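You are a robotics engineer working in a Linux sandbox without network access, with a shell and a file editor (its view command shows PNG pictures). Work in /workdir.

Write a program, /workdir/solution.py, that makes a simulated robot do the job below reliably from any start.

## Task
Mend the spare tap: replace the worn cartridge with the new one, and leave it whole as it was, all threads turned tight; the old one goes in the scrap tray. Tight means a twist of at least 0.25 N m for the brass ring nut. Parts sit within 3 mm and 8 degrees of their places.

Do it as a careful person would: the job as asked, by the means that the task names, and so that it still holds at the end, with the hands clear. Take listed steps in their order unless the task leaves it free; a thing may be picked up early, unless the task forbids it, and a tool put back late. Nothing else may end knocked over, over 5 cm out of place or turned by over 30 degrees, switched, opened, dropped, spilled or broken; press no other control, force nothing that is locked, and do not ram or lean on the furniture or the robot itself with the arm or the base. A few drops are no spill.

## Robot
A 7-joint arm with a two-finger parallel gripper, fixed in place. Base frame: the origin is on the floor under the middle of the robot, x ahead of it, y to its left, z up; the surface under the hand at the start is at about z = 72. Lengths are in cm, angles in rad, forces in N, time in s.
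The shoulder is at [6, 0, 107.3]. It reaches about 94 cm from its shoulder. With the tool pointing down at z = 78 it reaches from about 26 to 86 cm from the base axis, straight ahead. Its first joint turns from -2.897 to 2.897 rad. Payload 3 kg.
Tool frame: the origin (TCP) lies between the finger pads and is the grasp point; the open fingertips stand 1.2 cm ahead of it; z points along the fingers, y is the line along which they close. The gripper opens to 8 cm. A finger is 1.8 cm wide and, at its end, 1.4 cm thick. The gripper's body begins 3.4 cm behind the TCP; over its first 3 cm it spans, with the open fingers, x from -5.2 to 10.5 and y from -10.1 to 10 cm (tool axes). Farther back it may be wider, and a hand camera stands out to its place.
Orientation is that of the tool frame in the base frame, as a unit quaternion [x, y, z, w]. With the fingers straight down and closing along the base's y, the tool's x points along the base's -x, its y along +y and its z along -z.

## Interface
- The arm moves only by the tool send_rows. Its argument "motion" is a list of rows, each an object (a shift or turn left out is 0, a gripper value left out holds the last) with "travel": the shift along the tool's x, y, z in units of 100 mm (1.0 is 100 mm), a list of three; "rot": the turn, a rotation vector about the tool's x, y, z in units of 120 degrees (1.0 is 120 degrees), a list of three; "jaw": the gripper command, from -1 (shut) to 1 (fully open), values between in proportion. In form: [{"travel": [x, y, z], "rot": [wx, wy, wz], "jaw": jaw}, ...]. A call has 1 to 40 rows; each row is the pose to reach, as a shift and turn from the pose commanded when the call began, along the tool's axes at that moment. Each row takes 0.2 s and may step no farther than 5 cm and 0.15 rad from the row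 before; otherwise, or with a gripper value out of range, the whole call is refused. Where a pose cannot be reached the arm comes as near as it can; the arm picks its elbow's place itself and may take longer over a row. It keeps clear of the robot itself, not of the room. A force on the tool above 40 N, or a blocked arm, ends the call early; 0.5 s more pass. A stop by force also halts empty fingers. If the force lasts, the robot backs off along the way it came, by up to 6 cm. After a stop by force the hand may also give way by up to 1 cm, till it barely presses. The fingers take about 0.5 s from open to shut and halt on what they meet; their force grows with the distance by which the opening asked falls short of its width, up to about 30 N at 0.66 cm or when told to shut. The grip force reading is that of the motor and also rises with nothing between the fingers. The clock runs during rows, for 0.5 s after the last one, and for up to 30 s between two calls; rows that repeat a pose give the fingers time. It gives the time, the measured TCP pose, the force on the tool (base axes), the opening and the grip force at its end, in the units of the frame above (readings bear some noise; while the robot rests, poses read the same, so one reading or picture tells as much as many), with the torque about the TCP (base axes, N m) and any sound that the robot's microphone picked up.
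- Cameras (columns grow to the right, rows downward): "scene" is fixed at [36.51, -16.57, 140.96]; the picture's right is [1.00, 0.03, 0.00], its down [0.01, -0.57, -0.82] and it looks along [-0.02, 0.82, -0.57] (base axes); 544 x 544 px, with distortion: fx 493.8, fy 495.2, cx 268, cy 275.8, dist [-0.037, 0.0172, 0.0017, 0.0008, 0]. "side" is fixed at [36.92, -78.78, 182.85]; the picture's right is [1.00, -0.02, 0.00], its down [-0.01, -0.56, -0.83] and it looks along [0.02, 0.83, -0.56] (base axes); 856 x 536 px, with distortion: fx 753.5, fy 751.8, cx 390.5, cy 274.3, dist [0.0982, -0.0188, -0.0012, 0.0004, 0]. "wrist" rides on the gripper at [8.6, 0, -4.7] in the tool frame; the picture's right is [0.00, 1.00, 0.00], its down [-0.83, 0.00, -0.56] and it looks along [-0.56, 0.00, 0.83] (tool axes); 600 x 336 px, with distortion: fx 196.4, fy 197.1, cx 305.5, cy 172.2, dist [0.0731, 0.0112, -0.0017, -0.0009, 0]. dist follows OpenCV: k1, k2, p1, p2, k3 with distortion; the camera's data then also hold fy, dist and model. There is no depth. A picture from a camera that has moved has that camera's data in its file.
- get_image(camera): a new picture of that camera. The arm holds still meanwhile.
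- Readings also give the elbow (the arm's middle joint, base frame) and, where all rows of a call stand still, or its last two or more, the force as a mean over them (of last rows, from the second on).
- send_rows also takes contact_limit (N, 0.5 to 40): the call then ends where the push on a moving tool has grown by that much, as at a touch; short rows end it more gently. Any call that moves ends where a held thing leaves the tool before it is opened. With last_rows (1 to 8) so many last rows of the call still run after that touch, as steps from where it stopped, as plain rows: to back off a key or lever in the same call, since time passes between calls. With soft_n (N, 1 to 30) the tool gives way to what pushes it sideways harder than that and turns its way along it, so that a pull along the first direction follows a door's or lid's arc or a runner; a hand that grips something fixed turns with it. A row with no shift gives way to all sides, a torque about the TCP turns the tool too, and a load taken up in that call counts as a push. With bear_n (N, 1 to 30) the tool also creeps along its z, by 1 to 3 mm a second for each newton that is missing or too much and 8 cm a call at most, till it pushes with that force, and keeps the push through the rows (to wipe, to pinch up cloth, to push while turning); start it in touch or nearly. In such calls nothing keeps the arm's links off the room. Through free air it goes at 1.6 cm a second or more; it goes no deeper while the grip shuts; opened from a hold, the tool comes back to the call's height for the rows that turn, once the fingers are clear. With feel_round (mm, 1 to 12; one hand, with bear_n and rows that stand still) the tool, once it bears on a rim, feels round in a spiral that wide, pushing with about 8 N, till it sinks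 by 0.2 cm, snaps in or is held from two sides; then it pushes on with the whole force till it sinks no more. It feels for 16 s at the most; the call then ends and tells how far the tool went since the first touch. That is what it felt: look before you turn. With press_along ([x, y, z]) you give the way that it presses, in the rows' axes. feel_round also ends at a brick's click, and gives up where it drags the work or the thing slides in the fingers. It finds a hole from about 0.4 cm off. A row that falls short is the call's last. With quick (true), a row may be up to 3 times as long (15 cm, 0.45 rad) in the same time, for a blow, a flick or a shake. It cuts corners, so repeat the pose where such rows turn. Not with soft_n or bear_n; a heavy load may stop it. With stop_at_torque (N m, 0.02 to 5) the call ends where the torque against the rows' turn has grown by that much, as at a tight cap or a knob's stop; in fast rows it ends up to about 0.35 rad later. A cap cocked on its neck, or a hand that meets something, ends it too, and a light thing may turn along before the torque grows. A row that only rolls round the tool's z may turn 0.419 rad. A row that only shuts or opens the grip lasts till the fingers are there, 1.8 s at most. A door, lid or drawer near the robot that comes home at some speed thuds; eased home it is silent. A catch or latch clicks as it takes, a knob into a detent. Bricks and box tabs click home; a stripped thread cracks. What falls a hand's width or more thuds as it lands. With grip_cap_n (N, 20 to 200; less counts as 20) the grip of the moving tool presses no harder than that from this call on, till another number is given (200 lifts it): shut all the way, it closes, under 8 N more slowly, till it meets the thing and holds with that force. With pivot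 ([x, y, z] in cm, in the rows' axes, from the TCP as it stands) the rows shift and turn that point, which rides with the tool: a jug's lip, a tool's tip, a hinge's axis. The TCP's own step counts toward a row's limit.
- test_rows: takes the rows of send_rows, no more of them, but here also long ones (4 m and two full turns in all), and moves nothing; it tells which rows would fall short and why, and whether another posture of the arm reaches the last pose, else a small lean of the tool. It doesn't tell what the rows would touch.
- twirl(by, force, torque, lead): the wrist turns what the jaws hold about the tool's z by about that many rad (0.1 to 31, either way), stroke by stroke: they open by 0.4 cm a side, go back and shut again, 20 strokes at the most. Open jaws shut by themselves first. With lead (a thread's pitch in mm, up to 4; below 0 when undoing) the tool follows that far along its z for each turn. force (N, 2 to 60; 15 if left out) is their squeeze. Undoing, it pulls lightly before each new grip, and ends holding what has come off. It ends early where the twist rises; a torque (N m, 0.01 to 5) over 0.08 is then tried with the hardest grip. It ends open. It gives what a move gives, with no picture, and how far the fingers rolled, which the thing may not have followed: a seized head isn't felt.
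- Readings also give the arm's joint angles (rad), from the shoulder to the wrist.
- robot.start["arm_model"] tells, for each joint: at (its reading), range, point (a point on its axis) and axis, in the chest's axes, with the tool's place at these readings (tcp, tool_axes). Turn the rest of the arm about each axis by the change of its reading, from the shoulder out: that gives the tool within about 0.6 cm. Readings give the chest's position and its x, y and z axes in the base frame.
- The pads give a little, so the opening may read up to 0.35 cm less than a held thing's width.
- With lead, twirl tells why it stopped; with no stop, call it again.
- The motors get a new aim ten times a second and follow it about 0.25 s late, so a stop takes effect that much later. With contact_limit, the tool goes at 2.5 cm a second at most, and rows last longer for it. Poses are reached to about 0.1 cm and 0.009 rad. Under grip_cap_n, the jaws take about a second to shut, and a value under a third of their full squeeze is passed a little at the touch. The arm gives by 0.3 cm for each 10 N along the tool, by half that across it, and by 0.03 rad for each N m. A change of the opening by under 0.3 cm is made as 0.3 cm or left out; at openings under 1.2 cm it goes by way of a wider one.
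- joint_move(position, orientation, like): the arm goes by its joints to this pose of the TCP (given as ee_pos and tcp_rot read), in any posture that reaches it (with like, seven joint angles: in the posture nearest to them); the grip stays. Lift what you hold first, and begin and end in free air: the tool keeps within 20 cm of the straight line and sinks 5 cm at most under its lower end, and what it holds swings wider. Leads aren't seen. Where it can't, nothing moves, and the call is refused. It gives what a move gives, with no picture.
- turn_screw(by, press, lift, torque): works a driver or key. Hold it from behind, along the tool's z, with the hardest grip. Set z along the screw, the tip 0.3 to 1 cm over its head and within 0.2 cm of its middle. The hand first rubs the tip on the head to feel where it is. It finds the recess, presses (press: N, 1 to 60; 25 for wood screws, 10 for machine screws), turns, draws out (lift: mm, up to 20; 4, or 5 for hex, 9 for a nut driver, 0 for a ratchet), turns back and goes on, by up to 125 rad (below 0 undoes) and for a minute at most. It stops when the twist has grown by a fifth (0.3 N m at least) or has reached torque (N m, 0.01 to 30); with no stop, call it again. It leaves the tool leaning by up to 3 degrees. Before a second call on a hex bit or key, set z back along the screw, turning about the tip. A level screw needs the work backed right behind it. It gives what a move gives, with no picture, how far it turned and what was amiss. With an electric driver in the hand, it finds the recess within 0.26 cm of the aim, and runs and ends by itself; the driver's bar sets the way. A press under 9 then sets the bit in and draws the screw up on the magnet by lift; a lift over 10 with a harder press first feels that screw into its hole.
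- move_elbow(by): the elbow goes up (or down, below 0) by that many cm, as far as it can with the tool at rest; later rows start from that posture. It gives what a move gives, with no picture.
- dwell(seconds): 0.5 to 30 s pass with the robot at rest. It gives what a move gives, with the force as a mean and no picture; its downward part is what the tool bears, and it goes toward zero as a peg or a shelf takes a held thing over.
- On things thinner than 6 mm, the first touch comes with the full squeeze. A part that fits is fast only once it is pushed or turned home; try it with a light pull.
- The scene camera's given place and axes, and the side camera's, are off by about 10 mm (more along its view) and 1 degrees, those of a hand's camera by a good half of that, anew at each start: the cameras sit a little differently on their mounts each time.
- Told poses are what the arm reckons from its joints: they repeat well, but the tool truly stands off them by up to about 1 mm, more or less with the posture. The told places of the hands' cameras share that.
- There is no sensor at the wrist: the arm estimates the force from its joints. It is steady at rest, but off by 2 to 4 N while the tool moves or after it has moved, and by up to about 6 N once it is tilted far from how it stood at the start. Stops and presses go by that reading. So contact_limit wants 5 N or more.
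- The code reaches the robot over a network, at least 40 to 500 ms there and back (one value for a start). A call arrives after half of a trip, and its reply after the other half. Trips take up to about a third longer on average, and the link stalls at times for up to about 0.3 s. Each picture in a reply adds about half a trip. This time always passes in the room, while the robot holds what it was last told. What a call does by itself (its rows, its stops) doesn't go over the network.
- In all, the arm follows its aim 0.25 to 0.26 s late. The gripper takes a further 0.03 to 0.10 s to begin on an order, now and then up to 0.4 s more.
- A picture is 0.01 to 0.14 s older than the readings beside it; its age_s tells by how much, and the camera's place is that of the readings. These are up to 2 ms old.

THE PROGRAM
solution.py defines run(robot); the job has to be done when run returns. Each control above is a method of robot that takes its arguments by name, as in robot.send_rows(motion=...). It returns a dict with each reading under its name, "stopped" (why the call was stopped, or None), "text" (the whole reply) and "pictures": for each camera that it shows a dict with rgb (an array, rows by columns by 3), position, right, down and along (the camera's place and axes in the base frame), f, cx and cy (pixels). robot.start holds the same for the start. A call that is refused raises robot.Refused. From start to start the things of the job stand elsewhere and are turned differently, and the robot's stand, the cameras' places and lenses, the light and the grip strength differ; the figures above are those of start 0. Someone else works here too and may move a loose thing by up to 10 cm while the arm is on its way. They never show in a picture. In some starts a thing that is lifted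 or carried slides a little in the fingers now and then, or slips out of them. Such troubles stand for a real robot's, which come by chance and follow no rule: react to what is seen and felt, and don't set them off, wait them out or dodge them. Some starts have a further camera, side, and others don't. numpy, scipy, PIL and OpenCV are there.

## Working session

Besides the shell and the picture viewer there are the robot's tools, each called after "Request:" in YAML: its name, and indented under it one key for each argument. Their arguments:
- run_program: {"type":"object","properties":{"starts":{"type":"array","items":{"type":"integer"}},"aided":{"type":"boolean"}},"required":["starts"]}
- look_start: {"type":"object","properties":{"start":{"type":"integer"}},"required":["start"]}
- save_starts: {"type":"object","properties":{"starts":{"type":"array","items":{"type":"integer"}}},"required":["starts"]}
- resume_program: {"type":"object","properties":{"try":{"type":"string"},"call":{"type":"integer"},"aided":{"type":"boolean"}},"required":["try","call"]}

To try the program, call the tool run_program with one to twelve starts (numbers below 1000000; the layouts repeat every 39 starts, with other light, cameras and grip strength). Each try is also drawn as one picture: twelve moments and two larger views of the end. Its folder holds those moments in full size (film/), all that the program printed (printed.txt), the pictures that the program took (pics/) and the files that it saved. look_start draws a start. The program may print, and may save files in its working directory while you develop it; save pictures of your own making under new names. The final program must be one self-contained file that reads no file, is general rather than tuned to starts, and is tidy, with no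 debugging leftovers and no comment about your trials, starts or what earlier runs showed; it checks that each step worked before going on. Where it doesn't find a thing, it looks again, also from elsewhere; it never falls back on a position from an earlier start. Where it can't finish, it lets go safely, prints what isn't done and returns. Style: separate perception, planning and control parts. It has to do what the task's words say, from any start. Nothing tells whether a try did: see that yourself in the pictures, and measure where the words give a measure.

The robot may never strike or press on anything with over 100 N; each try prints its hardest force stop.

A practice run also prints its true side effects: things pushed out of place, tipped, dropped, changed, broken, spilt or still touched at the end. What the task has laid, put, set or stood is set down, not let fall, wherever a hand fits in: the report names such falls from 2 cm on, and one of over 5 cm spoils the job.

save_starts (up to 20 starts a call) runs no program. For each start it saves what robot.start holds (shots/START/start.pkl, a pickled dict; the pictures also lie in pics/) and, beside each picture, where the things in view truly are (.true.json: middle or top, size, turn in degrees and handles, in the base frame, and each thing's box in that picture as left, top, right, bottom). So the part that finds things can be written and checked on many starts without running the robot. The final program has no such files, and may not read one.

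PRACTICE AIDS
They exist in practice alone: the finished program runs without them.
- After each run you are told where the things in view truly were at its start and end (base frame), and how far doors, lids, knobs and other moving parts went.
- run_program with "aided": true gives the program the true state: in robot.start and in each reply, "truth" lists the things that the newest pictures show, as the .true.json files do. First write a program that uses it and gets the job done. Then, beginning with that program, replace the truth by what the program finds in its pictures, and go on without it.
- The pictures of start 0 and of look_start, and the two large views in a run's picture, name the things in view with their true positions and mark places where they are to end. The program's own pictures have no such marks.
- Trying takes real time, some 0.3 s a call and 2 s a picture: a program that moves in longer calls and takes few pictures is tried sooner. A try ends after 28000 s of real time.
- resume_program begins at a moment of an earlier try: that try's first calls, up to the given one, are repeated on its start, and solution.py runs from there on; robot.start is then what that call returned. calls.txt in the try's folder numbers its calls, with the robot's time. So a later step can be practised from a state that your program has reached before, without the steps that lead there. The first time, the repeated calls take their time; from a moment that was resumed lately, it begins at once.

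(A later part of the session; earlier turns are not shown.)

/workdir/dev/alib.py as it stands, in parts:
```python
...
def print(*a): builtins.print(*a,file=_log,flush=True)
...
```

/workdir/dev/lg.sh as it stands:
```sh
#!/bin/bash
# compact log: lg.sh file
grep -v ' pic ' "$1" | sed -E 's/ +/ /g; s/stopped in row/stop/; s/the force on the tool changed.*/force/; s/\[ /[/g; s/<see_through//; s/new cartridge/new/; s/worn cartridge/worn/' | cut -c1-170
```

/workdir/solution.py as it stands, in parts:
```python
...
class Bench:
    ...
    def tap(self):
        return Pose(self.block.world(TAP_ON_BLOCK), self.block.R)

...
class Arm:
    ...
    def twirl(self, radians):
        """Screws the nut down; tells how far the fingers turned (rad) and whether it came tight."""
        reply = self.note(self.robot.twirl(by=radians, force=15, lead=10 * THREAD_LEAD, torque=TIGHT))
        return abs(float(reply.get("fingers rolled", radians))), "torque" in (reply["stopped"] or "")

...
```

View /workdir/runs/026_start26/film.png

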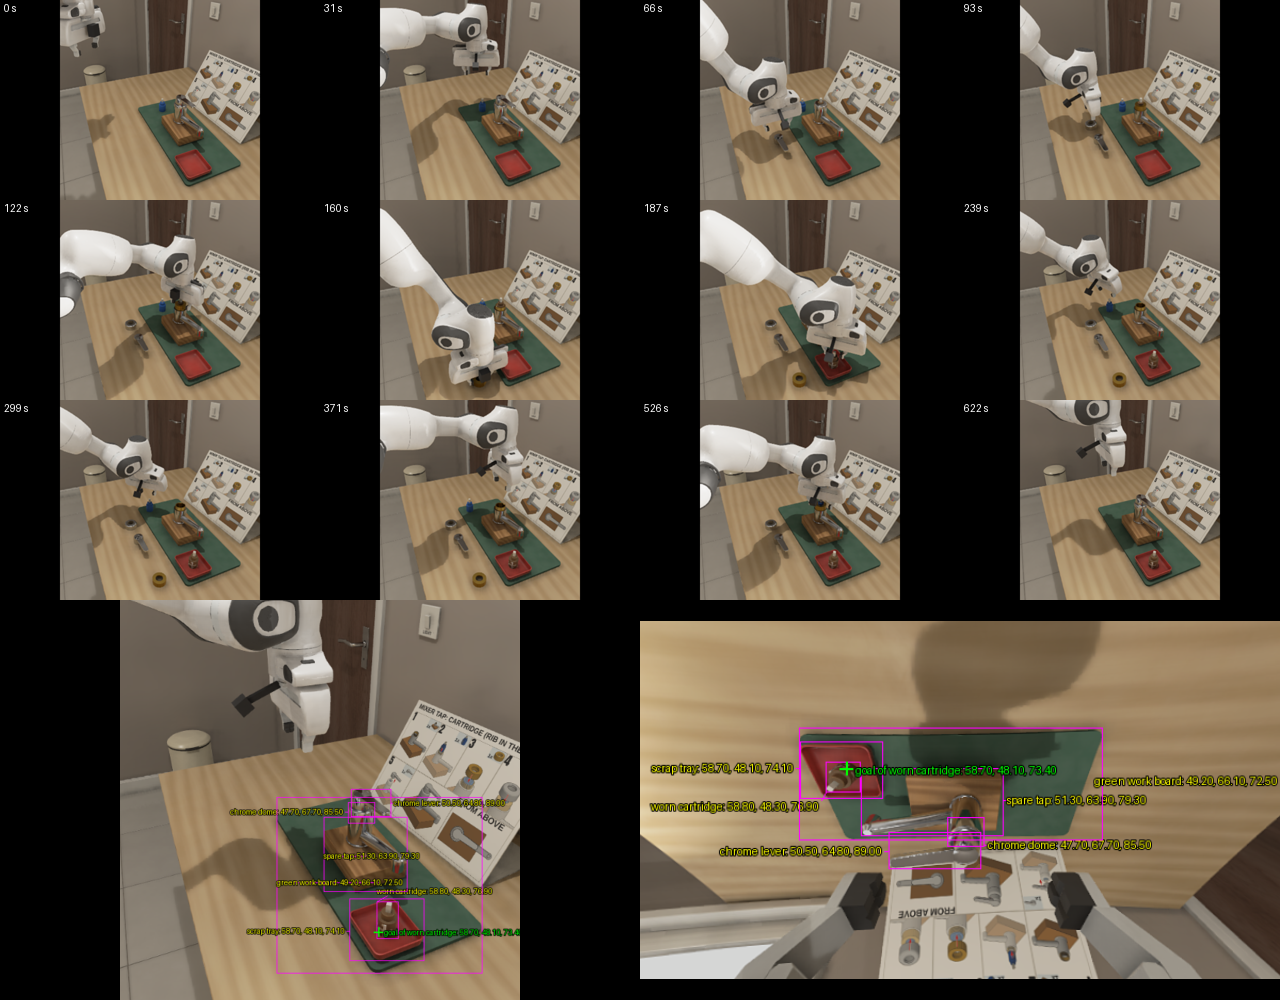

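```bash
cd /workdir; dev/lg.sh runs/026_start19/log.txt | sed -n '/new cartridge True\|======== new True/,/======== ring nut True/p' | grep -v find_again | tail -60
```

```text
 ## install ======== new True 1.3s
111 t236 travel<measure_tap<install n2 [0.01 -0.01 96.03] [225 0 0] q7 10 F[0 1 -1] w 8.00 
 ## measure_tap tap [47.74 67.44 73. ] yaw -44.9 | err [0.05 -0.07] 0.1 0.2s
113 t240 travel<pick<install n14 [-21.85 -19.57 80.62] [270 0 0] q7 -9 F[-1 -1 -1] w 8.00 
114 t240 pick<install n2 [-21.85 -19.54 80.76] [270 0 0] q7 -10 F[-1 1 0] w 8.00 
 ## confirm ring nut at [-21.79 -19.62 -0.99] yaw -45 tilt 0 | err [0.05 -0.17 -0.04] yaw 0 tilt 0 0.3s
116 t242 pick<install n4 [-21.8 -19.66 75.85] [270 0 0] q7 -10 F[1 -1 0] w 8.00 
 ## confirm ring nut at [-21.84 -19.6 -0.99] yaw -45 tilt 0 | err [0.04 -0.13 -0.04] yaw 0 tilt 0 0.3s
118 t244 feel<pick<install n5 [-21.85 -19.59 73.78] [270 0 0] q7 -10 F[0 0 -1] w 8.00 
119 t246 jaws<close_on<pick n3 [-21.85 -19.59 73.78] [270 0 0] q7 -10 F[0 0 0] w 4.75 
120 t251 travel<insert<install n26 [0.04 0.03 93.17] [225 0 0] q7 11 F[0 0 -1] w 4.75 off[-0.06 0.04 0.02] tilt 1 
121 t256 feel<insert<install n19 [-0.05 0.05 86.66] [225 0 0] q7 11 F[0 1 2] w 4.72 off[0.04 0.02 0.11] tilt 0 stop 18: force
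122 t257 jaws<let_go<screw_down n3 [-0.05 0.05 86.66] [225 0 0] q7 11 F[0 0 1] w 6.01 
123 t309 twirl<screw_down<install n0 [-0.1 0.08 86.43] [257 0 -1] q7 -16 F[1 0 1] w 7.20 ['fingers rolled: 12.008', 'strokes: 6']
124 t349 twirl<screw_down<install n0 [-0.12 -0.04 86.32] [231 0 -1] q7 10 F[2 -1 1] w 7.08 the twist at the wrist rose to the torque asked for ['fingers rolled: 7.592', '
125 t368 twirl<screw_down<install n0 [-0.14 0.05 86.34] [177 1 0] q7 61 F[0 -2 0] w 7.21 ['fingers rolled: 2.007', 'strokes: 3']
126 t370 withdraw<install n5 [-0.05 0.1 93.31] [177 1 0] q7 61 F[0 -1 -1] w 7.21 
127 t371 jaws<withdraw<install n3 [-0.06 0.1 93.32] [177 1 0] q7 61 F[0 -1 -1] w 8.00 
 ## install ======== ring nut False 1.5s
128 t374 travel<measure_tap<take_off n9 [-0.01 -0.02 96.04] [225 0 0] q7 15 F[0 -1 1] w 8.00 
 ## measure_tap tap [47.61 67.55 73. ] yaw -45.2 | err [0.03 -0.07] -0.2 0.2s
130 t377 travel<take_off<set_aside n14 [0.02 -0.06 89.86] [147 0 0] q7 90 F[1 -2 0] w 8.00 
131 t380 feel<take_off<set_aside n6 [-0.03 0.03 86.02] [147 0 0] q7 90 F[1 0 1] w 8.00 
132 t381 jaws<close_on<take_off n3 [-0.06 0.03 86.02] [147 0 0] q7 90 F[0 0 1] w 4.69 
133 t386 roll<unscrew<take_off n20 [-0.12 -0. 86.18] [437 0 0] q7 -188 F[-5 -3 0] w 4.69 off[-0.01 0.07 0.03] tilt 0 
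134 t387 jaws<let_go<unscrew n3 [-0.11 -0.02 86.17] [438 0 0] q7 -188 F[0 0 -1] w 6.50 
135 t391 roll<unscrew<take_off n14 [0.02 0.05 86.21] [140 0 0] q7 97 F[0 1 1] w 6.50 
136 t392 jaws<close_on<unscrew n3 [-0.01 0.01 86.13] [140 0 0] q7 97 F[-1 -1 1] w 4.71 
137 t397 roll<unscrew<take_off n20 [-0.11 0.01 86.24] [430 0 0] q7 -181 F[-3 0 -3] w 4.69 off[-0.01 0.06 -0.11] tilt 0 
138 t398 jaws<let_go<unscrew n3 [-0.04 0.06 86.36] [430 0 0] q7 -181 F[0 1 -1] w 6.50 
139 t402 roll<unscrew<take_off n14 [-0.08 0.06 86.29] [139 0 0] q7 97 F[0 0 -3] w 6.50 
140 t403 jaws<close_on<unscrew n3 [-0.02 0.01 86.33] [140 0 0] q7 97 F[0 0 -2] w 4.81 
141 t407 roll<unscrew<take_off n20 [-0.12 -0.02 86.47] [430 0 0] q7 -181 F[-5 -1 1] w 4.81 off[0.01 0.08 0.02] tilt 0 
142 t409 jaws<let_go<unscrew n3 [-0.13 -0.02 86.47] [430 0 0] q7 -181 F[0 0 1] w 6.50 
143 t413 roll<unscrew<take_off n14 [-0.03 0.06 86.5 ] [139 0 0] q7 97 F[1 0 0] w 6.50 
144 t414 jaws<close_on<unscrew n3 [-0.03 0.02 86.48] [139 0 0] q7 97 F[1 0 0] w 4.81 
145 t419 roll<unscrew<take_off n20 [-0.07 0.02 86.6 ] [429 0 0] q7 -181 F[-4 -1 0] w 4.81 off[-0. 0.03 -0.05] tilt 1 
146 t421 feel<unscrew<take_off n10 [0.02 0.07 87.45] [429 0 0] q7 -181 F[2 -1 0] w 4.81 off[0.03 0.01 -0. ] tilt 1 
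147 t427 travel<land<put_down n27 [-21.67 -19.75 76.24] [316 0 0] q7 -45 F[2 0 -1] w 4.81 off[0.06 -0.03 -0.01] tilt 0 
148 t430 feel<land<put_down n11 [-21.72 -19.64 73.69] [315 0 0] q7 -45 F[1 -1 0] w 4.81 off[-0.03 -0.07 -0.06] tilt 0 stop 9: force
149 t431 jaws<let_go<land n3 [-21.72 -19.64 73.69] [315 0 0] q7 -45 F[1 -1 0] w 8.00 
150 t433 withdraw<land<put_down n5 [-21.71 -19.71 80.7 ] [315 0 0] q7 -45 F[0 -1 -1] w 8.00 
 ## confirm ring nut at [-21.62 -19.7 -0.99] yaw -45 tilt 0 | err [-0. -0.18 -0.04] yaw 0 tilt 0 0.3s
 ## set_aside ======== ring nut True 1.3s
```

```bash
cd /workdir; dev/lg.sh runs/026_start26/log.txt | sed -n '/======== worn True/,/======== new True/p' | grep -v 'find_again\|look_round\|test' | head -70
```

```text
 ## scrap ======== worn True 1.4s
 81 t195 travel<pick<shift n14 [-15.47 -3.37 84.83] [246 -23 0] q7 -3 F[1 -2 1] w 8.00 
 82 t196 jaws<pick<shift n3 [-15.44 -3.36 84.82] [246 -23 0] q7 -3 F[1 -2 0] w 5.50 
 83 t198 pick<shift<set_aside n2 [-15.43 -3.5 84.76] [246 -23 0] q7 -3 F[1 -1 1] w 5.50 
 ## confirm new at [-16.43 -0.91 0.01] yaw 111 tilt 0 | err [-0.1 0.17 -0.04] yaw -7 tilt 0 0.4s
 85 t199 pick<shift<set_aside n3 [-15.92 -2.21 81.55] [246 -22 0] q7 -3 F[0 -1 0] w 5.50 
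 ## confirm new at [-16.4 -0.91 0.01] yaw 111 tilt 0 | err [-0.08 0.13 -0.04] yaw -7 tilt 0 0.3s
 87 t202 feel<pick<shift n8 [-16.36 -0.96 78.14] [246 -22 0] q7 -1 F[1 -1 0] w 5.50 
 88 t204 jaws<close_on<pick n3 [-16.34 -0.95 78.2 ] [246 -22 0] q7 -1 F[2 -2 2] w 2.30 
 89 t206 travel<land<shift n7 [-18.99 -6.94 80.72] [225 -22 0] q7 25 F[1 0 0] w 2.30 off[0.02 -0.1 -0.04] tilt 1 
 90 t209 feel<land<shift n11 [-18.91 -6.86 78.17] [225 -22 -1] q7 26 F[0 -1 2] w 2.30 off[0.01 0.05 -0.09] tilt 1 stop 9: force
 91 t210 jaws<let_go<land n3 [-19.03 -6.95 78.14] [225 -22 0] q7 25 F[1 0 0] w 5.52 
 ## set_aside LOST [29.26 76.07 75.2 ]
 ## install LOST [29.26 76.07 75.2 ]
 92 t212 withdraw<recover n5 [-19.02 -9.59 84.6 ] [225 -22 0] q7 26 F[2 0 -1] w 5.52 
 93 t213 jaws<withdraw<recover n3 [-19.01 -9.58 84.59] [225 -22 0] q7 26 F[2 0 -1] w 8.00 
 ## locate new at [-18.97 -6.93 0.01] yaw 98 tilt 0 | err [-0.13 0.08 -0.04] yaw 0 tilt 0 rib True 4.2s
103 t239 travel<pick<shift n30 [-18.32 -8.58 84.98] [248 -15 0] q7 -6 F[1 -1 0] w 8.00 
104 t240 jaws<pick<shift n3 [-18.33 -8.59 84.97] [248 -15 0] q7 -6 F[1 -1 0] w 5.50 
105 t241 pick<shift<set_aside n2 [-18.22 -8.62 84.96] [248 -15 0] q7 -6 F[1 -1 0] w 5.50 
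 ## confirm new at [-19.01 -6.93 0.01] yaw 98 tilt 0 | err [-0.16 0.11 -0.04] yaw 0 tilt 0 0.4s
107 t243 pick<shift<set_aside n3 [-18.59 -7.82 81.79] [248 -15 0] q7 -7 F[0 -1 1] w 5.50 
 ## confirm new at [-18.98 -6.96 0.01] yaw 98 tilt 0 | err [-0.15 0.07 -0.04] yaw 0 tilt 0 0.3s
109 t246 feel<pick<shift n8 [-18.97 -6.97 78.26] [248 -15 0] q7 -5 F[0 -1 0] w 5.50 
110 t248 jaws<close_on<pick n3 [-18.96 -6.98 78.29] [248 -15 0] q7 -6 F[1 -2 3] w 2.30 
111 t250 travel<land<shift n6 [-19.06 -6.88 80.72] [270 -15 0] q7 -29 F[3 -1 1] w 2.30 off[0.08 -0.08 0.05] tilt 1 
112 t252 feel<land<shift n11 [-19. -6.99 78.29] [270 -15 0] q7 -29 F[1 0 2] w 2.30 off[0.05 -0.02 0.03] tilt 1 stop 9: force
113 t254 jaws<let_go<land n3 [-19. -6.99 78.3 ] [270 -15 0] q7 -29 F[0 0 1] w 5.52 
 ## set_aside LOST [29.26 76.07 75.2 ]
 ## install LOST [29.26 76.07 75.2 ]
114 t255 withdraw<recover n5 [-17.71 -8.26 85.05] [270 -15 0] q7 -29 F[2 -1 0] w 5.52 
115 t257 jaws<withdraw<recover n3 [-17.71 -8.26 85.05] [270 -15 0] q7 -29 F[2 -1 0] w 8.00 
 ## locate new at [-18.98 -6.96 0.01] yaw 122 tilt 0 | err [-0.09 0.06 -0.04] yaw 2 tilt 0 rib False 4.3s
125 t283 travel<pick<shift n29 [-18.12 -8.62 84.97] [257 -14 0] q7 -16 F[1 0 0] w 8.00 
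126 t285 jaws<pick<shift n3 [-18.12 -8.62 84.97] [257 -14 0] q7 -16 F[1 0 0] w 5.50 
127 t286 pick<shift<set_aside n2 [-17.96 -8.44 84.96] [257 -15 0] q7 -16 F[1 0 0] w 5.50 
 ## confirm new at [-19.02 -7. 0.01] yaw 122 tilt 0 | err [-0.15 0.06 -0.04] yaw 2 tilt 0 0.2s
129 t287 pick<shift<set_aside n3 [-18.51 -7.8 81.79] [257 -15 0] q7 -16 F[1 0 0] w 5.50 
 ## confirm new at [-19.01 -7.01 0.01] yaw 122 tilt 0 | err [-0.15 0.04 -0.04] yaw 2 tilt 0 0.4s
131 t290 feel<pick<shift n8 [-19.06 -7.05 78.25] [257 -15 0] q7 -15 F[2 -1 2] w 5.50 
132 t292 jaws<close_on<pick n3 [-19.03 -7.04 78.25] [257 -15 0] q7 -15 F[2 -1 2] w 2.32 
133 t294 travel<land<shift n5 [-18.98 -6.96 80.73] [270 -15 0] q7 -30 F[0 -1 -1] w 2.32 off[0.03 -0.01 -0.03] tilt 2 
134 t296 feel<land<shift n11 [-19.02 -6.93 78.22] [270 -15 0] q7 -30 F[0 0 2] w 2.32 off[-0.02 -0.02 -0.03] tilt 2 stop 9: force
135 t298 jaws<let_go<land n3 [-19.02 -6.93 78.22] [270 -15 0] q7 -30 F[0 0 2] w 5.52 
 ## set_aside LOST [29.26 76.07 75.2 ]
 ## install LOST [29.26 76.07 75.2 ]
136 t299 withdraw<recover n5 [-17.68 -8.26 85.03] [270 -15 0] q7 -30 F[0 0 -1] w 5.52 
137 t301 jaws<withdraw<recover n3 [-17.68 -8.25 85.04] [270 -15 0] q7 -30 F[0 0 -1] w 8.00 
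 ## locate new at [-18.98 -6.84 0.01] yaw 130 tilt 0 | err [-0.02 0.03 -0.04] yaw -3 tilt 0 rib True 4.2s
147 t328 travel<pick<shift n30 [-18.2 -8.55 84.96] [250 -15 0] q7 -7 F[1 0 1] w 8.00 
148 t329 jaws<pick<shift n3 [-18.2 -8.55 84.98] [250 -15 0] q7 -7 F[1 -1 1] w 5.50 
149 t330 pick<shift<set_aside n2 [-18.2 -8.55 84.98] [250 -15 0] q7 -7 F[1 0 1] w 5.50 
 ## confirm new at [-19.02 -6.85 0.01] yaw 130 tilt 0 | err [-0.06 0.05 -0.04] yaw -3 tilt 0 0.3s
151 t332 pick<shift<set_aside n3 [-18.65 -7.62 81.83] [250 -15 0] q7 -7 F[1 -1 1] w 5.50 
 ## confirm new at [-18.98 -6.86 0.01] yaw 130 tilt 0 | err [-0.04 0.02 -0.04] yaw -3 tilt 0 0.3s
153 t335 feel<pick<shift n8 [-19.04 -6.86 78.21] [250 -15 0] q7 -8 F[0 0 1] w 5.50 
154 t337 jaws<close_on<pick n3 [-19.03 -6.84 78.23] [250 -15 0] q7 -8 F[1 -1 0] w 2.32 
155 t339 travel<land<shift n6 [-18.97 -7.04 80.72] [270 -15 0] q7 -29 F[1 -2 0] w 2.30 off[0.05 -0.07 -0.04] tilt 2 
156 t341 feel<land<shift n11 [-18.93 -6.92 78.25] [270 -15 0] q7 -29 F[2 -1 1] w 2.30 off[0.11 -0.06 -0.03] tilt 2 stop 9: force
157 t342 jaws<let_go<land n3 [-18.96 -6.94 78.24] [270 -15 0] q7 -29 F[1 0 1] w 5.52 
 ## set_aside LOST [29.26 76.07 75.2 ]
 ## install LOST [29.26 76.07 75.2 ]
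158 t344 withdraw<recover n5 [-17.75 -8.24 85. ] [270 -15 0] q7 -29 F[1 0 0] w 5.52 
159 t346 jaws<withdraw<recover n3 [-17.75 -8.24 85. ] [270 -15 0] q7 -29 F[1 0 0] w 8.00 
 ## locate new at [-18.86 -6.92 0.01] yaw 152 tilt 0 | err [-0.12 0.06 -0.04] yaw -1 tilt 0 rib True 3.9s
166 t371 travel<measure_tap<install n28 [-0.03 0.07 96.11] [225 0 0] q7 8 F[0 0 0] w 8.00 
 ## measure_tap tap [47.65 67.64 73. ] yaw -44.7 | err [-0.04 0.03] 0.3 0.3s
168 t374 travel<pick<install n10 [-18.88 -6.9 86.31] [242 0 0] q7 6 F[1 -2 0] w 8.00 
169 t375 jaws<pick<install n3 [-18.88 -6.9 86.33] [242 0 0] q7 6 F[1 -2 0] w 4.00 
170 t376 pick<install n2 [-18.87 -6.89 86.33] [242 0 0] q7 6 F[1 -2 1] w 4.00 
```

```bash
cd /workdir; grep -H twirl runs/026_*/log.txt runs/024*/log.txt | sed -E 's/ +/ /g; s/runs.//; s/.log.txt//; s/twirl<screw_down<install n0//; s/the twist at the wrist rose to the torque asked for/TQ/' | cut -c1-220; cat runs/026_start19/calls.txt | sed -n '120,127p' | cut -c1-400; ls runs/026_start19 | grep -v '^p[0-9]'
```

```text
026_start10:101 t270  [ 0.09 0.01 86.3 ] [257 0 1] q7 -23 F[0 2 0] w 7.32 ['fingers rolled: 12.008', 'strokes: 6']
026_start10:102 t310  [ 0.08 -0.02 86.09] [257 0 1] q7 -23 F[-1 2 -1] w 7.26 TQ ['fingers rolled: 6.981', 'strokes: 5']
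026_start10:103 t328  [ 0.01 0.04 86.21] [224 -1 1] q7 8 F[ 0 3 -2] w 7.16 TQ ['fingers rolled: 1.588', 'strokes: 3']
026_start11:114 t310  [ 0.03 -0.03 86.18] [257 0 -1] q7 -10 F[-1 2 -3] w 7.33 ['fingers rolled: 12.008', 'strokes: 6']
026_start11:115 t359  [ 0.02 -0.03 86.09] [306 0 0] q7 -56 F[0 2 0] w 7.33 TQ ['fingers rolled: 7.261', 'strokes: 6']
026_start11:116 t374  [ 0.01 -0.04 86.15] [285 0 0] q7 -36 F[-1 1 -2] w 7.33 TQ ['fingers rolled: 0.384', 'strokes: 2']
026_start19:123 t309  [-0.1 0.08 86.43] [257 0 -1] q7 -16 F[1 0 1] w 7.20 ['fingers rolled: 12.008', 'strokes: 6']
026_start19:124 t349  [-0.12 -0.04 86.32] [231 0 -1] q7 10 F[ 2 -1 1] w 7.08 TQ ['fingers rolled: 7.592', 'strokes: 5']
026_start19:125 t368  [-0.14 0.05 86.34] [177 1 0] q7 61 F[ 0 -2 0] w 7.21 ['fingers rolled: 2.007', 'strokes: 3']
026_start19:164 t511  [-0.12 -0.06 86.37] [257 0 0] q7 -15 F[0 0 0] w 7.10 ['fingers rolled: 12.008', 'strokes: 6']
026_start19:165 t562  [-0.11 -0.03 86.3 ] [264 -1 0] q7 -21 F[1 0 0] w 7.10 TQ ['fingers rolled: 8.098', 'strokes: 7']
026_start19:166 t576  [-0.19 0. 86.37] [237 -1 0] q7 5 F[ 2 0 -1] w 7.26 TQ ['fingers rolled: 0.401', 'strokes: 2']
026_start26:197 t487  [ 0.09 -0.03 86.17] [257 0 0] q7 -16 F[-1 -1 1] w 7.31 ['fingers rolled: 12.008', 'strokes: 6']
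026_start26:198 t526  [ 0.14 -0.06 86. ] [267 0 0] q7 -25 F[ 2 -1 1] w 7.25 TQ ['fingers rolled: 7.086', 'strokes: 5']
026_start26:199 t541  [ 0.01 0.02 86.06] [245 0 0] q7 -4 F[1 0 0] w 7.31 TQ ['fingers rolled: 0.262', 'strokes: 2']
026_start7:107 t299  [ 0.03 0. 86.24] [257 0 0] q7 -19 F[-1 0 0] w 7.10 ['fingers rolled: 12.008', 'strokes: 6']
026_start7:108 t367  [-0.03 -0.05 86.16] [267 0 0] q7 -28 F[ 0 -1 0] w 7.10 TQ ['fingers rolled: 9.146', 'strokes: 9']
026_start7:109 t380  [-0.05 -0.07 86.19] [265 0 0] q7 -26 F[ 0 -1 -1] w 7.13 TQ ['fingers rolled: 0.017', 'strokes: 2']
026_start8:101 t264  [ 0.06 0.02 86.23] [257 0 0] q7 -27 F[0 1 0] w 7.24 ['fingers rolled: 12.008', 'strokes: 6']
026_start8:102 t304  [ 0.04 -0.01 85.98] [228 0 0] q7 3 F[0 1 0] w 7.16 TQ ['fingers rolled: 7.383', 'strokes: 5']
026_start8:103 t316  [ 0.01 0.01 86. ] [228 0 0] q7 2 F[0 2 0] w 7.28 TQ ['fingers rolled: 0.0', 'strokes: 2']
024_start1:144 t366  [ 0.07 -0.01 86.18] [257 -1 1] q7 -17 F[1 1 1] w 7.33 ['fingers rolled: 12.008', 'strokes: 6']
024_start1:145 t406  [ 0.01 0.01 86. ] [240 0 1] q7 -1 F[0 0 0] w 7.23 TQ ['fingers rolled: 7.243', 'strokes: 5']
024_start1:146 t420  [-0. -0. 85.99] [217 0 0] q7 21 F[0 0 2] w 7.33 TQ ['fingers rolled: 0.367', 'strokes: 2']
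120 251.4 s send_rows
121 255.6 s send_rows
122 257.0 s send_rows
123 309.2 s twirl
124 349.3 s twirl
125 368.4 s twirl
126 369.9 s send_rows
127 371.3 s send_rows
calls.txt
film
film.png
log.txt
pics
printed.txt
solution.py
```

```bash
cd /workdir; ls runs; grep -l "twirl\|stop_at_torque" dev/*.py; grep -il "twirl\|torque" runs/*/printed.txt runs/*/log.txt | head -40
```

```text
003_start0
004_start0
005_start0
006_start0
007_start0
008_start0
009_start0
010_start0
011_start0
012_start0
013_start0
014_start1
014_start2
015_start1
015_start2
015_start3
015_start4
015_start5
015_start6
016_start1
017_start1
018_start1
019_start1
020_start10
020_start11
020_start12
020_start13
020_start14
020_start15
020_start16
020_start17
020_start18
020_start7
020_start8
020_start9
021_start4
022_start0
022_start13
022_start2
022_start20
022_start22
022_start29
022_start3
022_start7
022_start8
022_start9
023_start1
024_start1
025_start10
025_start11
025_start19
025_start26
025_start7
025_start8
026_start10
026_start11
026_start19
026_start26
026_start7
026_start8
dev/a1.py
dev/a2.py
dev/e13.py
dev/e3.py
dev/e5.py
dev/e6.py
runs/003_start0/printed.txt
runs/004_start0/printed.txt
runs/005_start0/printed.txt
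runs/007_start0/printed.txt
runs/008_start0/printed.txt
runs/014_start1/printed.txt
runs/014_start2/printed.txt
runs/015_start1/printed.txt
runs/015_start2/printed.txt
runs/015_start3/printed.txt
runs/015_start4/printed.txt
runs/015_start5/printed.txt
runs/015_start6/printed.txt
runs/018_start1/log.txt
runs/019_start1/log.txt
runs/020_start12/log.txt
runs/020_start13/log.txt
runs/020_start15/log.txt
runs/020_start16/log.txt
runs/020_start17/log.txt
runs/020_start18/log.txt
runs/020_start7/log.txt
runs/020_start9/log.txt
runs/024_start1/log.txt
runs/026_start10/log.txt
runs/026_start11/log.txt
runs/026_start19/log.txt
runs/026_start26/log.txt
runs/026_start7/log.txt
runs/026_start8/log.txt
```

```bash
cd /workdir; cat dev/e13.py; cat runs/018_start1/log.txt | cut -c1-200 | head -50; echo; cat dev/e6.py; cat runs/008_start0/printed.txt | cut -c1-220 | head -40
```

```text
def run(robot):
    a=Arm(robot); U,V=unit(-45),unit(45)
    def axis():
        t=a.truth['spare tap']; c=np.array(t['centre'])-5.25*unit(t['yaw']); c[2]=0; return c
    a.pic('x')
    def trial(k,u,v,az,z0,z1):
        t=axis()+u*U+v*V-(foot(a,k)-a.p)*[1,1,0]
        a.go((np.r_[a.p[:2],z0+1.5],None),(t+(z0+1.5)*Z,az),step=2); a.go((t+z0*Z,az),step=0.5)
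        d=foot(a,k)-axis()
        print('TRIAL',k,u,v,az,'true off %.2f %.2f'%(d@U,d@V))
        a.go((t+z1*Z,az),step=0.4,contact_limit=6,tag='RES')
        if a.p[2]>z1+1.1:
            a.take(robot.send_rows(motion=[{}]*3,bear_n=8,feel_round=4),'FEEL'); print('TAP',a.truth['spare tap']['centre'],a.truth['spare tap']['yaw'])
    k='nut'; a.held=NAMES[k]
    for u,v in [(0.2,0.15)]: trial(k,u,v,420,91.3,85.8)
    def stroke(a0,a1,lead,step=15,tag='STROKE',**kw):
        n=int(np.ceil(abs(a1-a0)/step)); rows=[{'travel':[0,0,lead*(a0-a1)/360*i/n/10],'rot':[0,0,(a0-a1)*i/n/120]} for i in range(1,n+1)]
        return a.take(robot.send_rows(motion=rows,**kw),tag)
    for i in range(6):
        r=stroke(a.az,135,0.2,stop_at_torque=0.15)
        print('NUT',a.truth[NAMES[k]]['foot_top_z'],a.truth[NAMES[k]]['yaw'],a.truth['spare tap']['yaw'])
        if r['stopped']: break
        a.jaw(6); stroke(a.az,420,0,22,'back'); a.take(robot.send_rows(motion=[{'jaw':-1}]*3,grip_cap_n=20),'jaw')
    a.take(robot.send_rows(motion=[{'jaw':-1}]*3,grip_cap_n=200),'jaw')
    for i in range(8):
        stroke(a.az,a.az-3,0); print('NUT',a.truth[NAMES[k]]['foot_top_z'],a.truth[NAMES[k]]['yaw'],a.truth['spare tap']['yaw'])
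    a.jaw(8); a.held=None; a.go((np.r_[a.p[:2],96],None))
    k='dome'; f=foot(a,k); a.go((np.r_[f[:2],96],225),(f+4.5*Z,225)); a.go((f+1.7*Z,225),step=1,hold=1); a.held=NAMES[k]; a.jaw(0)
    a.go((np.r_[a.p[:2],96],None),(axis()+96*Z,None))
    for u,v in [(0.15,0),(-0.25,0),(0,0.25),(0,-0.3),(0.1,0.1)]: trial(k,u,v,225,91.3,85.7)
    a.take(robot.send_rows(motion=[{}]*10,bear_n=30,soft_n=3),'BEAR'); print(a.truth[NAMES[k]])
    a.jaw(8); a.held=None; a.go((np.r_[a.p[:2],96],None))
    k='lever'; f=foot(a,k); a.go((np.r_[f[:2],96],135),(f+4.5*Z,135)); a.go((f+1.75*Z,135),step=1,hold=1); a.held=NAMES[k]; a.jaw(0)
    a.go((np.r_[a.p[:2],96],None),(axis()+96*Z,None))
    for u,v,b in [(0.15,0,0),(-0.25,0,0),(0,0.25,0),(0,-0.3,0),(0.15,0.15,4),(0.15,-0.15,-4),(0.1,0.1,0)]: trial(k,u,v,135+b,91.5,88.3)
    for i in range(12):
        a.go((a.p-0.2*Z,None),step=0.1,hold=2,tag='PUSH'); print(a.truth[NAMES[k]]['foot_top_z'],a.truth[NAMES[k]]['centre'])
        if a.F[2]>30: break
    a.jaw(8); a.held=None; a.go((np.r_[a.p[:2],96],None))
start     t217 p[51.35 63.96 92.81] az 225.2 q7 0.21 el 118 F[-0.9  1.1  1.9] Tz 0.13 w 4.84 g 38   
go        t223 p[51.38 63.96 92.78] az 419.8 q7 -3.04 el 117 F[-0.4 -0.3 -0.4] Tz 0.04 w 4.84 g 38 held [ 0.05 -0.    0.68] yaw 270 tilt 0  
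go        t224 p[51.26 63.96 91.35] az 419.9 q7 -3.04 el 117 F[-1.3 -0.1  1.4] Tz 0.02 w 4.84 g 38 held [0.06 0.01 0.65] yaw 270 tilt 0  
TRIAL nut 0.15 0 420 true off 0.02 0.00
RES       t227 p[51.33 64.07 87.17] az 420.4 q7 -3.04 el 115 F[-0.7  1.1  0.5] Tz 0.06 w 4.84 g 38 held [0.06 0.05 0.67] yaw 270 tilt 2 stopped in row 13: the force on the tool changed b 
FEEL      t245 p[51.25 64.02 86.5 ] az 419.6 q7 -3.02 el 115 F[-8.4 -9.1  9.7] Tz 0.01 w 4.84 g 38 held [0.   0.05 0.7 ] yaw 269 tilt 0  ['the tool went since the first touch: [0.0, 0.02, -0.01]']
TAP [55.0, 60.3, 79.3] -45.0
   !! MOVED new cartridge [-0.3  0.3  0. ] yaw -46.0 -46.0 tilt 0 during go tcp [51.14 64.27 92.42]
   !! MOVED spare tap [-0.4  0.4  0. ] yaw -45.0 -45.0 tilt 0 during go tcp [51.14 64.27 92.42]
go        t247 p[51.14 64.27 92.42] az 419.9 q7 -3.04 el 117 F[-0.2  0.7 -0.9] Tz 0.05 w 4.84 g 38 held [0.06 0.04 0.72] yaw 269 tilt 1  
go        t248 p[51.06 64.29 91.24] az 419.9 q7 -3.04 el 117 F[-0.1 -0.4  1.7] Tz 0.07 w 4.84 g 38 held [0.03 0.03 0.74] yaw 269 tilt 1  
TRIAL nut -0.25 0 420 true off 0.23 0.07
RES       t251 p[51.11 64.29 87.37] az 420.0 q7 -3.03 el 115 F[-0.1 -1.3  2.9] Tz 0.08 w 4.84 g 38 held [ 0.   -0.01  0.77] yaw 269 tilt 1 stopped in row 13: the force on the tool changed b 
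FEEL      t256 p[50.85 64.43 86.6 ] az 420.3 q7 -3.03 el 115 F[ 0.7 -0.1  1.6] Tz 0.03 w 4.84 g 38 held [0.08 0.   0.8 ] yaw 270 tilt 0 stopped in row 3: it sank and bears again, or is h ['the tool we
TAP [54.6, 60.7, 79.3] -45.0
   !! MOVED new cartridge [-0.5  0.3  0. ] yaw -45.0 -44.0 tilt 0 during go tcp [51.07 64.56 92.79]
   !! MOVED spare tap [-0.4  0.3  0. ] yaw -45.0 -44.0 tilt 0 during go tcp [51.07 64.56 92.79]
go        t258 p[51.07 64.56 92.79] az 419.9 q7 -3.05 el 117 F[0.  0.9 0.3] Tz 0.08 w 4.84 g 38 held [0.05 0.   0.79] yaw 269 tilt 1  
go        t259 p[50.96 64.47 91.28] az 419.8 q7 -3.04 el 116 F[-0.7  0.8  1.1] Tz 0.06 w 4.84 g 38 held [0.04 0.02 0.78] yaw 269 tilt 2  
TRIAL nut 0 0.25 420 true off 0.51 0.30
RES       t262 p[51.03 64.5  87.49] az 420.4 q7 -3.04 el 115 F[0.  0.4 2.8] Tz -0.04 w 4.84 g 38 held [-0.01 -0.03  0.79] yaw 270 tilt 1 stopped in row 12: the force on the tool changed b 
FEEL      t271 p[50.37 64.63 86.62] az 418.6 q7 -3.00 el 115 F[0.5 0.7 0.8] Tz 0.02 w 4.84 g 38 held [-0.01  0.04  0.82] yaw 269 tilt 0 stopped in row 3: it sank and bears again, or is h ['the tool we
TAP [54.2, 61.0, 79.3] -44.0
   !! MOVED new cartridge [-2.2  1.7 -0.1] yaw -41.0 -47.0 tilt 0 during go tcp [50.2  64.52 92.99]
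   !! MOVED spare tap [-2.5  1.3  0. ] yaw -44.0 -47.0 tilt 0 during go tcp [50.2  64.52 92.99]
go        t273 p[50.2  64.52 92.99] az 419.9 q7 -3.03 el 118 F[0.1 1.5 1. ] Tz -0.02 w 0.00 g 30 held [ 0.37 -2.64  7.2 ] yaw 261 tilt 0 stopped in row 5: the held thing left the tool; th 
time_s: 272.9
ee_pos: [50.2, 64.52, 92.99]
tcp_rot: [0.866, 0.499, 0.001, -0.002]
ft_force: [0.1, 1.5, 1.0]
wrist_torque: [-0.11, -0.06, -0.02]
gripper_width: 0.0
grasp_force: 29.5
joint angles: [0.66, 1.031, 0.597, 0.956, -0.524, 1.281, -3.028]
elbow: [27.4, 22.39, 117.69]
joints allow a turn about the tool's z of: [5.411, -0.698]
chest position: [-0.02, -0.0, 107.32]
chest axes: [[1.0, 0.0, 0.0], [0.0, 1.0, 0.0], [0.0, 0.0, 1.0]]
stopped in row 5: the held thing left the tool; the commanded pose is now the measured one

U=np.array([1,-1,0])/2**.5; V=np.array([1,1,0])/2**.5; Z=np.array([0,0,1.])
def fine(x,p,R=None,n=0):
    x.sync(); x.move(p,R,hold=1)
def run(robot):
    x=X(robot)
    c=np.array([40.65,60.45,0])
    P=lambda u,v,z: c+u*U+v*V+z*Z
    x.move(P(0,0,86.0),hold=1)
    r=x.call('twirl',by=10,force=20,lead=2,torque=0.35); print(r['stopped']); x.pic(); print(x.truth['brass ring nut'])
    r=x.call('twirl',by=3,force=30,lead=2,torque=0.35); print(r['stopped']); x.pic(); print(x.truth['brass ring nut'])
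    x.move(w=8,hold=2); x.move(P(0,0,97)); x.move(P(0,0,97),down(170)); x.move(P(0,0,97),down(225))
    n=np.array([18.0,54.9,0])
    fine(x,n+97*Z,down(225),0); fine(x,n+80*Z,down(225),0); fine(x,n+73.9*Z,down(225)); 
    x.move(w=0,hold=4); x.pic()
    x.move(n+94*Z); fine(x,P(0,0,94),down(225)); x.pic(); print(x.truth['chrome dome'])
    fine(x,P(0,0,89),down(225)); x.pic()
    x.move(P(0,0,85.8),step=0.3,contact_limit=6,tag='dome'); x.pic(); print(x.truth['chrome dome'])
    for i in range(6):
        x.move(x.p-0.15*Z,step=0.1,hold=2,tag='push'); print(x.truth['chrome dome']['foot_top_z'])
    x.move(w=8,hold=3); x.move(P(0,0,97)); x.pic(); print(x.truth['chrome dome'])
    n=np.array([29.4,43.4,0])-4.05*U
    fine(x,n+97*Z,down(135),0); fine(x,n+82*Z,down(135),0); x.pic(); fine(x,n+74.3*Z,down(135)); 
    x.move(w=0,hold=4); x.pic()
    x.move(n+96*Z); fine(x,P(0,0,96),down(135)); x.pic(); print(x.truth['chrome lever'])
    fine(x,P(0,0,92.2),down(135)); x.pic()
    x.move(P(0,0,88.8),step=0.3,contact_limit=6,tag='lever'); x.pic(); print(x.truth['chrome lever'])
    for i in range(6):
        x.move(x.p-0.15*Z,step=0.1,hold=2,tag='push'); print(x.truth['chrome lever']['foot_top_z'])
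    x.move(w=8,hold=3); x.move(P(0,0,100)); x.pic(); print(x.truth['chrome lever'])
 t 356.2 p [40.66, 60.39, 85.93] cmd [40.65 60.45 86.  ] az 114.2 F [1.0, 1.4, 2.2] T [-0.11, 0.06, -0.12] w 7.33 g 0.1 stop None
twirl {'by': 10, 'force': 20, 'lead': 2, 'torque': 0.35}
time_s: 390.8
ee_pos: [40.64, 60.48, 85.92]
tcp_rot: [-0.674, 0.738, 0.002, -0.004]
ft_force: [2.0, 1.1, 1.4]
mean force: [1.95, 1.5, 1.34]
wrist_torque: [-0.18, 0.12, -0.12]
gripper_width: 7.33
grasp_force: 0.1
joint angles: [0.813, 0.731, 0.284, 1.581, -0.239, 0.871, -0.297]
elbow: [22.91, 21.21, 125.48]
chest position: [0.02, 0.01, 107.29]
chest axes: [[1.0, 0.0, 0.0], [0.0, 1.0, 0.0], [0.0, 0.0, 1.0]]
fingers rolled: 3.211
strokes: 4
stopped: the twist at the wrist rose to the torque asked for
the twist at the wrist rose to the torque asked for
{'name': 'brass ring nut', 'centre': [40.6, 60.5, 85.2], 'size': [4.9, 4.9, 1.9], 'yaw': -168.0, 'tilt': 0, 'foot_top_z': [84.3, 86.2]}
twirl {'by': 3, 'force': 30, 'lead': 2, 'torque': 0.35}
time_s: 402.6
ee_pos: [40.6, 60.54, 85.9]
tcp_rot: [-0.668, 0.744, -0.001, -0.002]
ft_force: [0.6, 0.7, 0.4]
mean force: [0.5, 0.72, 0.48]
wrist_torque: [-0.13, -0.14, -0.2]
gripper_width: 7.11
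grasp_force: 0.1
joint angles: [0.82, 0.731, 0.279, 1.583, -0.244, 0.867, -0.274]
elbow: [22.81, 21.29, 125.49]
chest position: [0.02, 0.01, 107.29]
chest axes: [[1.0, 0.0, 0.0], [0.0, 1.0, 0.0], [0.0, 0.0, 1.0]]
fingers rolled: 0.0
strokes: 2
stopped: the twist at the wrist rose to the torque asked for
the twist at the wrist rose to the torque asked for
{'name': 'brass ring nut', 'centre': [40.6, 60.5, 85.2], 'size': [4.9, 4.9, 1.9], 'yaw': -171.0, 'tilt': 0, 'foot_top_z': [84.3, 86.2]}
 t 404.3 p [40.59, 60.54, 85.9] cmd [40.6  60.54 85.9 ] az -96.2 F [0.5, 0.8, 0.4] T [-0.14, -0.14, -0.19] w 7.98 g 0.0 stop None
 t 405.5 p [40.67, 60.39, 97.0] cmd [40.65 60.45 97.  ] az -96.2 F [0.2, 1.4, -0.3] T [-0.07, 0.06, -0.14] w 7.98 g 0.1 stop None
 t 408.6 p [40.71, 60.45, 97.01] cmd [40.65 60.45 97.  ] az 170.0 F [2.0, 0.8, 0.8] T [0.01, 0.17, -0.01] w 7.98 g 0.0 stop None
```

```bash
cd /workdir; grep -n -A1 'STROKE\|^NUT' runs/019_start1/log.txt | grep -v '^--' | cut -c1-190 | sed -E 's/ +/ /g' | head -50; grep -i 'twirl\|NUT' runs/020_start{7,9,12,13,15}/log.txt | cut -c1-230 | sed -E 's/ +/ /g' | head -30
```

```text
8:STROKE t238 p[51.23 64.02 86.34] az 135.1 q7 1.69 el 116 F[-0.8 -0.5 1.4] Tz 0.14 w 4.84 g 38 held [-0.07 0.04 0.64] yaw 270 tilt 0 
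9:NUT [84.7, 86.6] 45.0 -45.0
10-jaw t240 p[51.23 64.02 86.34] az 135.1 q7 1.69 el 116 F[-0.7 -0.4 1.5] Tz 0.16 w 6.03 g 0 held [-0.07 0.04 0.64] yaw 270 tilt 0 
13:STROKE t250 p[51.21 64.02 86.2 ] az 135.0 q7 1.69 el 116 F[-0.8 -0.7 1.4] Tz 0.01 w 4.71 g 19 held [-0.08 0.05 0.7 ] yaw 345 tilt 0 
14:NUT [84.6, 86.5] 120.0 -45.0
15-jaw t251 p[51.21 64.02 86.2 ] az 135.0 q7 1.69 el 116 F[-0.3 -0.4 1.4] Tz -0.02 w 6.01 g 0 held [-0.08 0.05 0.7 ] yaw 345 tilt 0 
18:STROKE t258 p[51.23 64.02 86.19] az 382.7 q7 -2.40 el 115 F[-0.2 1.5 0. ] Tz 0.09 w 4.86 g 18 held [0.06 0.05 0.69] yaw 60 tilt 0 stopped in row 4: the torque grew by the amount as 
19:NUT [84.5, 86.5] 83.0 -45.0
20-jaw t259 p[51.23 64.02 86.19] az 382.7 q7 -2.40 el 115 F[-0.1 1.4 0. ] Tz 0.08 w 4.84 g 37 held [0.06 0.05 0.69] yaw 60 tilt 0 
21:STROKE t260 p[51.23 64.02 86.19] az 379.5 q7 -2.35 el 115 F[0. 1. 0.3] Tz 0.11 w 4.84 g 36 held [0.06 0.04 0.69] yaw 61 tilt 0 
22:NUT [84.5, 86.5] 80.0 -45.0
23:STROKE t261 p[51.23 64.02 86.19] az 376.8 q7 -2.30 el 115 F[ 0.3 0.5 -0.5] Tz 0.03 w 4.84 g 37 held [0.06 0.04 0.69] yaw 60 tilt 0 
24:NUT [84.5, 86.5] 77.0 -45.0
25:STROKE t261 p[51.23 64.02 86.18] az 373.6 q7 -2.25 el 115 F[ 0. 0. -0.1] Tz -0.07 w 4.84 g 37 held [0.06 0.04 0.68] yaw 60 tilt 0 
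26:NUT [84.5, 86.5] 74.0 -45.0
27:STROKE t262 p[51.23 64.02 86.18] az 370.7 q7 -2.20 el 115 F[-0.3 0. 0.1] Tz -0.06 w 4.84 g 37 held [0.06 0.03 0.68] yaw 60 tilt 0 
28:NUT [84.5, 86.5] 71.0 -45.0
29:STROKE t263 p[51.23 64.03 86.18] az 367.6 q7 -2.15 el 115 F[-0.2 0. -1.4] Tz 0.03 w 4.84 g 37 held [0.07 0.04 0.68] yaw 60 tilt 0 
30:NUT [84.5, 86.4] 68.0 -45.0
31:STROKE t264 p[51.23 64.03 86.18] az 364.7 q7 -2.10 el 115 F[ 0.1 -0.1 -0.5] Tz 0.13 w 4.84 g 37 held [0.07 0.04 0.68] yaw 60 tilt 0 
32:NUT [84.5, 86.4] 65.0 -45.0
33:STROKE t265 p[51.23 64.03 86.18] az 361.7 q7 -2.05 el 115 F[-0.6 0.3 -0.5] Tz 0.15 w 4.84 g 37 held [0.07 0.03 0.68] yaw 60 tilt 0 
34:NUT [84.5, 86.4] 62.0 -45.0
35:STROKE t265 p[51.23 64.03 86.18] az 358.5 q7 -2.00 el 115 F[-0.6 1.2 -1. ] Tz 0.07 w 4.84 g 37 held [0.07 0.03 0.68] yaw 59 tilt 0 
36:NUT [84.5, 86.4] 58.0 -45.0
37-jaw t267 p[51.23 64.03 86.18] az 358.5 q7 -2.00 el 115 F[-0.1 0.9 -0.9] Tz 0.07 w 8.01 g 0 held [0.07 0.03 0.68] yaw 59 tilt 0 
runs/020_start7/log.txt:nut [84.4, 86.4] tap yaw 0.0
runs/020_start7/log.txt:nut [84.6, 86.5] tap yaw 0.0
runs/020_start7/log.txt:nut [84.8, 86.7] tap yaw 0.0
runs/020_start7/log.txt:nut [84.9, 86.8] tap yaw 0.0
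runs/020_start7/log.txt: !! MOVED brass ring nut [-0.3 0.7 0. ] yaw -106.0 -106.0 tilt 0 during go tcp [22.93 49.71 79.69]
runs/020_start7/log.txt: !! MOVED brass ring nut [-2.1 4.1 0. ] yaw -106.0 -101.0 tilt 1 during pic tcp [22.93 49.71 79.69]
runs/020_start7/log.txt: !! MOVED brass ring nut [-1.9 3.9 0. ] yaw -101.0 -102.0 tilt 0 during go tcp [23.18 49.68 96.02]
runs/020_start7/log.txt:twirl t233 p[51.15 49.84 86.25] az 152.1 q7 1.27 el 128 F[ 0.3 -0.6 -1. ] Tz -0.05 w 7.10 g 0 held [-0.07 -0.02 0.75] yaw 135 tilt 0 ['fingers rolled: 12.008', 'strokes: 5']
runs/020_start7/log.txt:{'name': 'brass ring nut', 'centre': [51.2, 49.8, 85.5], 'size': [4.9, 4.9, 1.9], 'yaw': -73.0, 'tilt': 0, 'foot_top_z': [84.5, 86.4]} tap yaw 0.0
runs/020_start7/log.txt:twirl t270 p[51.17 49.85 86.02] az 164.6 q7 1.10 el 128 F[ 0.4 -0.2 -1.3] Tz -0.02 w 7.13 g 0 held [-0.05 -0.05 0.82] yaw 76 tilt 0 the twist at the wrist rose to the torque asked fo ['fingers rolled: 
runs/020_start7/log.txt:{'name': 'brass ring nut', 'centre': [51.2, 49.8, 85.2], 'size': [4.9, 4.9, 1.9], 'yaw': -119.0, 'tilt': 0, 'foot_top_z': [84.3, 86.2]} tap yaw 0.0
runs/020_start7/log.txt:{'name': 'brass ring nut', 'centre': [51.1, 49.9, 85.2], 'size': [4.9, 4.9, 1.9], 'yaw': -123.0, 'tilt': 0, 'foot_top_z': [84.3, 86.2]}
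runs/020_start7/log.txt:{'new cartridge': {'name': 'new cartridge', 'centre': [51.1, 49.8, 85.7], 'size': [3.5, 3.7, 6.9], 'yaw': -45.0, 'tilt': 0, 'foot_top_z': [82.2, 89.1]}, 'chrome dome': {'name': 'chrome dome', 'centre': [51.
runs/020_start9/log.txt:nut [84.4, 86.4] tap yaw 0.0
runs/020_start9/log.txt:nut [84.6, 86.5] tap yaw 0.0
runs/020_start9/log.txt:nut [84.8, 86.7] tap yaw 0.0
runs/020_start9/log.txt:nut [84.9, 86.9] tap yaw 0.0
runs/020_start9/log.txt: !! MOVED brass ring nut [-2.1 4.3 0. ] yaw -121.0 -123.0 tilt 1 during go tcp [12.4 53.47 79.71]
runs/020_start9/log.txt: !! MOVED brass ring nut [-0.6 1.3 0. ] yaw -123.0 -122.0 tilt 0 during pic tcp [12.4 53.47 79.71]
runs/020_start9/log.txt:twirl t257 p[40.61 53.37 86.21] az 152.2 q7 1.46 el 130 F[ 2. -1.8 0.7] Tz -0.09 w 7.34 g 0 held [-0.06 0.07 0.71] yaw 118 tilt 0 ['fingers rolled: 12.008', 'strokes: 5']
runs/020_start9/log.txt:{'name': 'brass ring nut', 'centre': [40.7, 53.4, 85.5], 'size': [4.9, 4.9, 1.9], 'yaw': -90.0, 'tilt': 0, 'foot_top_z': [84.5, 86.4]} tap yaw 0.0
runs/020_start9/log.txt:twirl t304 p[40.63 53.4 86.06] az 265.5 q7 -0.32 el 130 F[ 1.9 -1.3 1.7] Tz 0.00 w 7.34 g 0 held [-0.11 0.04 0.86] yaw 318 tilt 0 the twist at the wrist rose to the torque asked fo ['fingers rolled:
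runs/020_start9/log.txt:{'name': 'brass ring nut', 'centre': [40.6, 53.5, 85.2], 'size': [4.9, 4.9, 1.9], 'yaw': -136.0, 'tilt': 0, 'foot_top_z': [84.3, 86.2]} tap yaw -1.0
runs/020_start9/log.txt:{'name': 'brass ring nut', 'centre': [40.6, 53.6, 85.2], 'size': [4.9, 4.9, 1.9], 'yaw': -144.0, 'tilt': 0, 'foot_top_z': [84.3, 86.2]}
runs/020_start9/log.txt:{'new cartridge': {'name': 'new cartridge', 'centre': [40.5, 53.5, 85.7], 'size': [3.5, 3.7, 6.9], 'yaw': -48.0, 'tilt': 0, 'foot_top_z': [82.2, 89.1]}, 'chrome dome': {'name': 'chrome dome', 'centre': [40.
runs/020_start12/log.txt:nut [84.4, 86.4] tap yaw 0.0
runs/020_start12/log.txt:nut [84.6, 86.5] tap yaw 0.0
runs/020_start12/log.txt:nut [84.8, 86.7] tap yaw 0.0
runs/020_start12/log.txt:nut [84.9, 86.8] tap yaw 0.0
runs/020_start12/log.txt:twirl t237 p[40.48 60.55 86.01] az 151.8 q7 1.54 el 126 F[-0.9 -0.8 -0.6] Tz 0.04 w 7.36 g 0 held [-0.18 -0.08 0.51] yaw 120 tilt 0 ['fingers rolled: 12.008', 'strokes: 5']
```

```bash
cd /workdir; cat > dev/e17.py <<'E'
import numpy as np
from scipy.spatial.transform import Rotation
def run(robot):
    def state(tag,rep=None,n=6):
        T=[robot.dwell(seconds=0.5) for _ in range(n)]
        r=robot.get_image(camera='scene'); t=r.get('truth'); t=t['things'] if isinstance(t,dict) else t
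        t={x['name']:x for x in t if 'top' not in x}
        R=Rotation.from_quat(T[-1]['tcp_rot']).as_matrix()
        nut=t.get('brass ring nut',{}); tap=t.get('spare tap',{})
        print(tag,'az %.1f'%np.degrees(np.arctan2(R[1,0],R[0,0])),'Tz %.2f+-%.2f'%(np.mean([x['wrist_torque'][2] for x in T]),np.std([x['wrist_torque'][2] for x in T])),'g',T[-1]['grasp_force'],'w',T[-1]['gripper_width'],'nut',nut.get('yaw'),nut.get('foot_top_z'),'tap',tap.get('yaw'),rep and rep.get('fingers rolled'),rep and rep['stopped'])
    state('start')
    state('tw',robot.twirl(by=12,force=15,lead=2,torque=0.35))
    state('tw',robot.twirl(by=2,force=15,lead=2,torque=0.35))
    state('tw',robot.twirl(by=2,force=15,lead=2,torque=0.35))
    robot.send_rows(motion=[{'jaw':-1}]*3); state('shut')
    for i in range(8):
        robot.send_rows(motion=[{'rot':[0,0,1.5/120]}]*2); state('step')
    for i in range(4):
        robot.send_rows(motion=[{'rot':[0,0,5/120]}]*2); state('step5')
    robot.send_rows(motion=[{'jaw':0.6}]*3); state('open')
E
cp dev/e17.py solution.py; python - <<'E'
import pickle,glob
for f in sorted(glob.glob('/workdir/runs/026_start19/p*measure_tap*.pkl')):
    t=pickle.load(open(f,'rb'))['truth']; print(f[-22:],t.get('brass ring nut',{}).get('yaw'),t.get('brass ring nut',{}).get('foot_top_z'))
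E
```

```text
9/p005_measure_tap.pkl None None
9/p007_measure_tap.pkl None None
9/p009_measure_tap.pkl -45.0 [84.3, 86.2]
9/p012_measure_tap.pkl -80.0 [72.0, 73.9]
9/p019_measure_tap.pkl -80.0 [72.0, 73.9]
9/p022_measure_tap.pkl -80.0 [72.0, 73.9]
9/p025_measure_tap.pkl -140.0 [84.3, 86.2]
9/p027_measure_tap.pkl -169.0 [72.0, 73.9]
9/p030_measure_tap.pkl 136.0 [84.3, 86.2]
9/p033_measure_tap.pkl 136.0 [84.3, 86.2]
```

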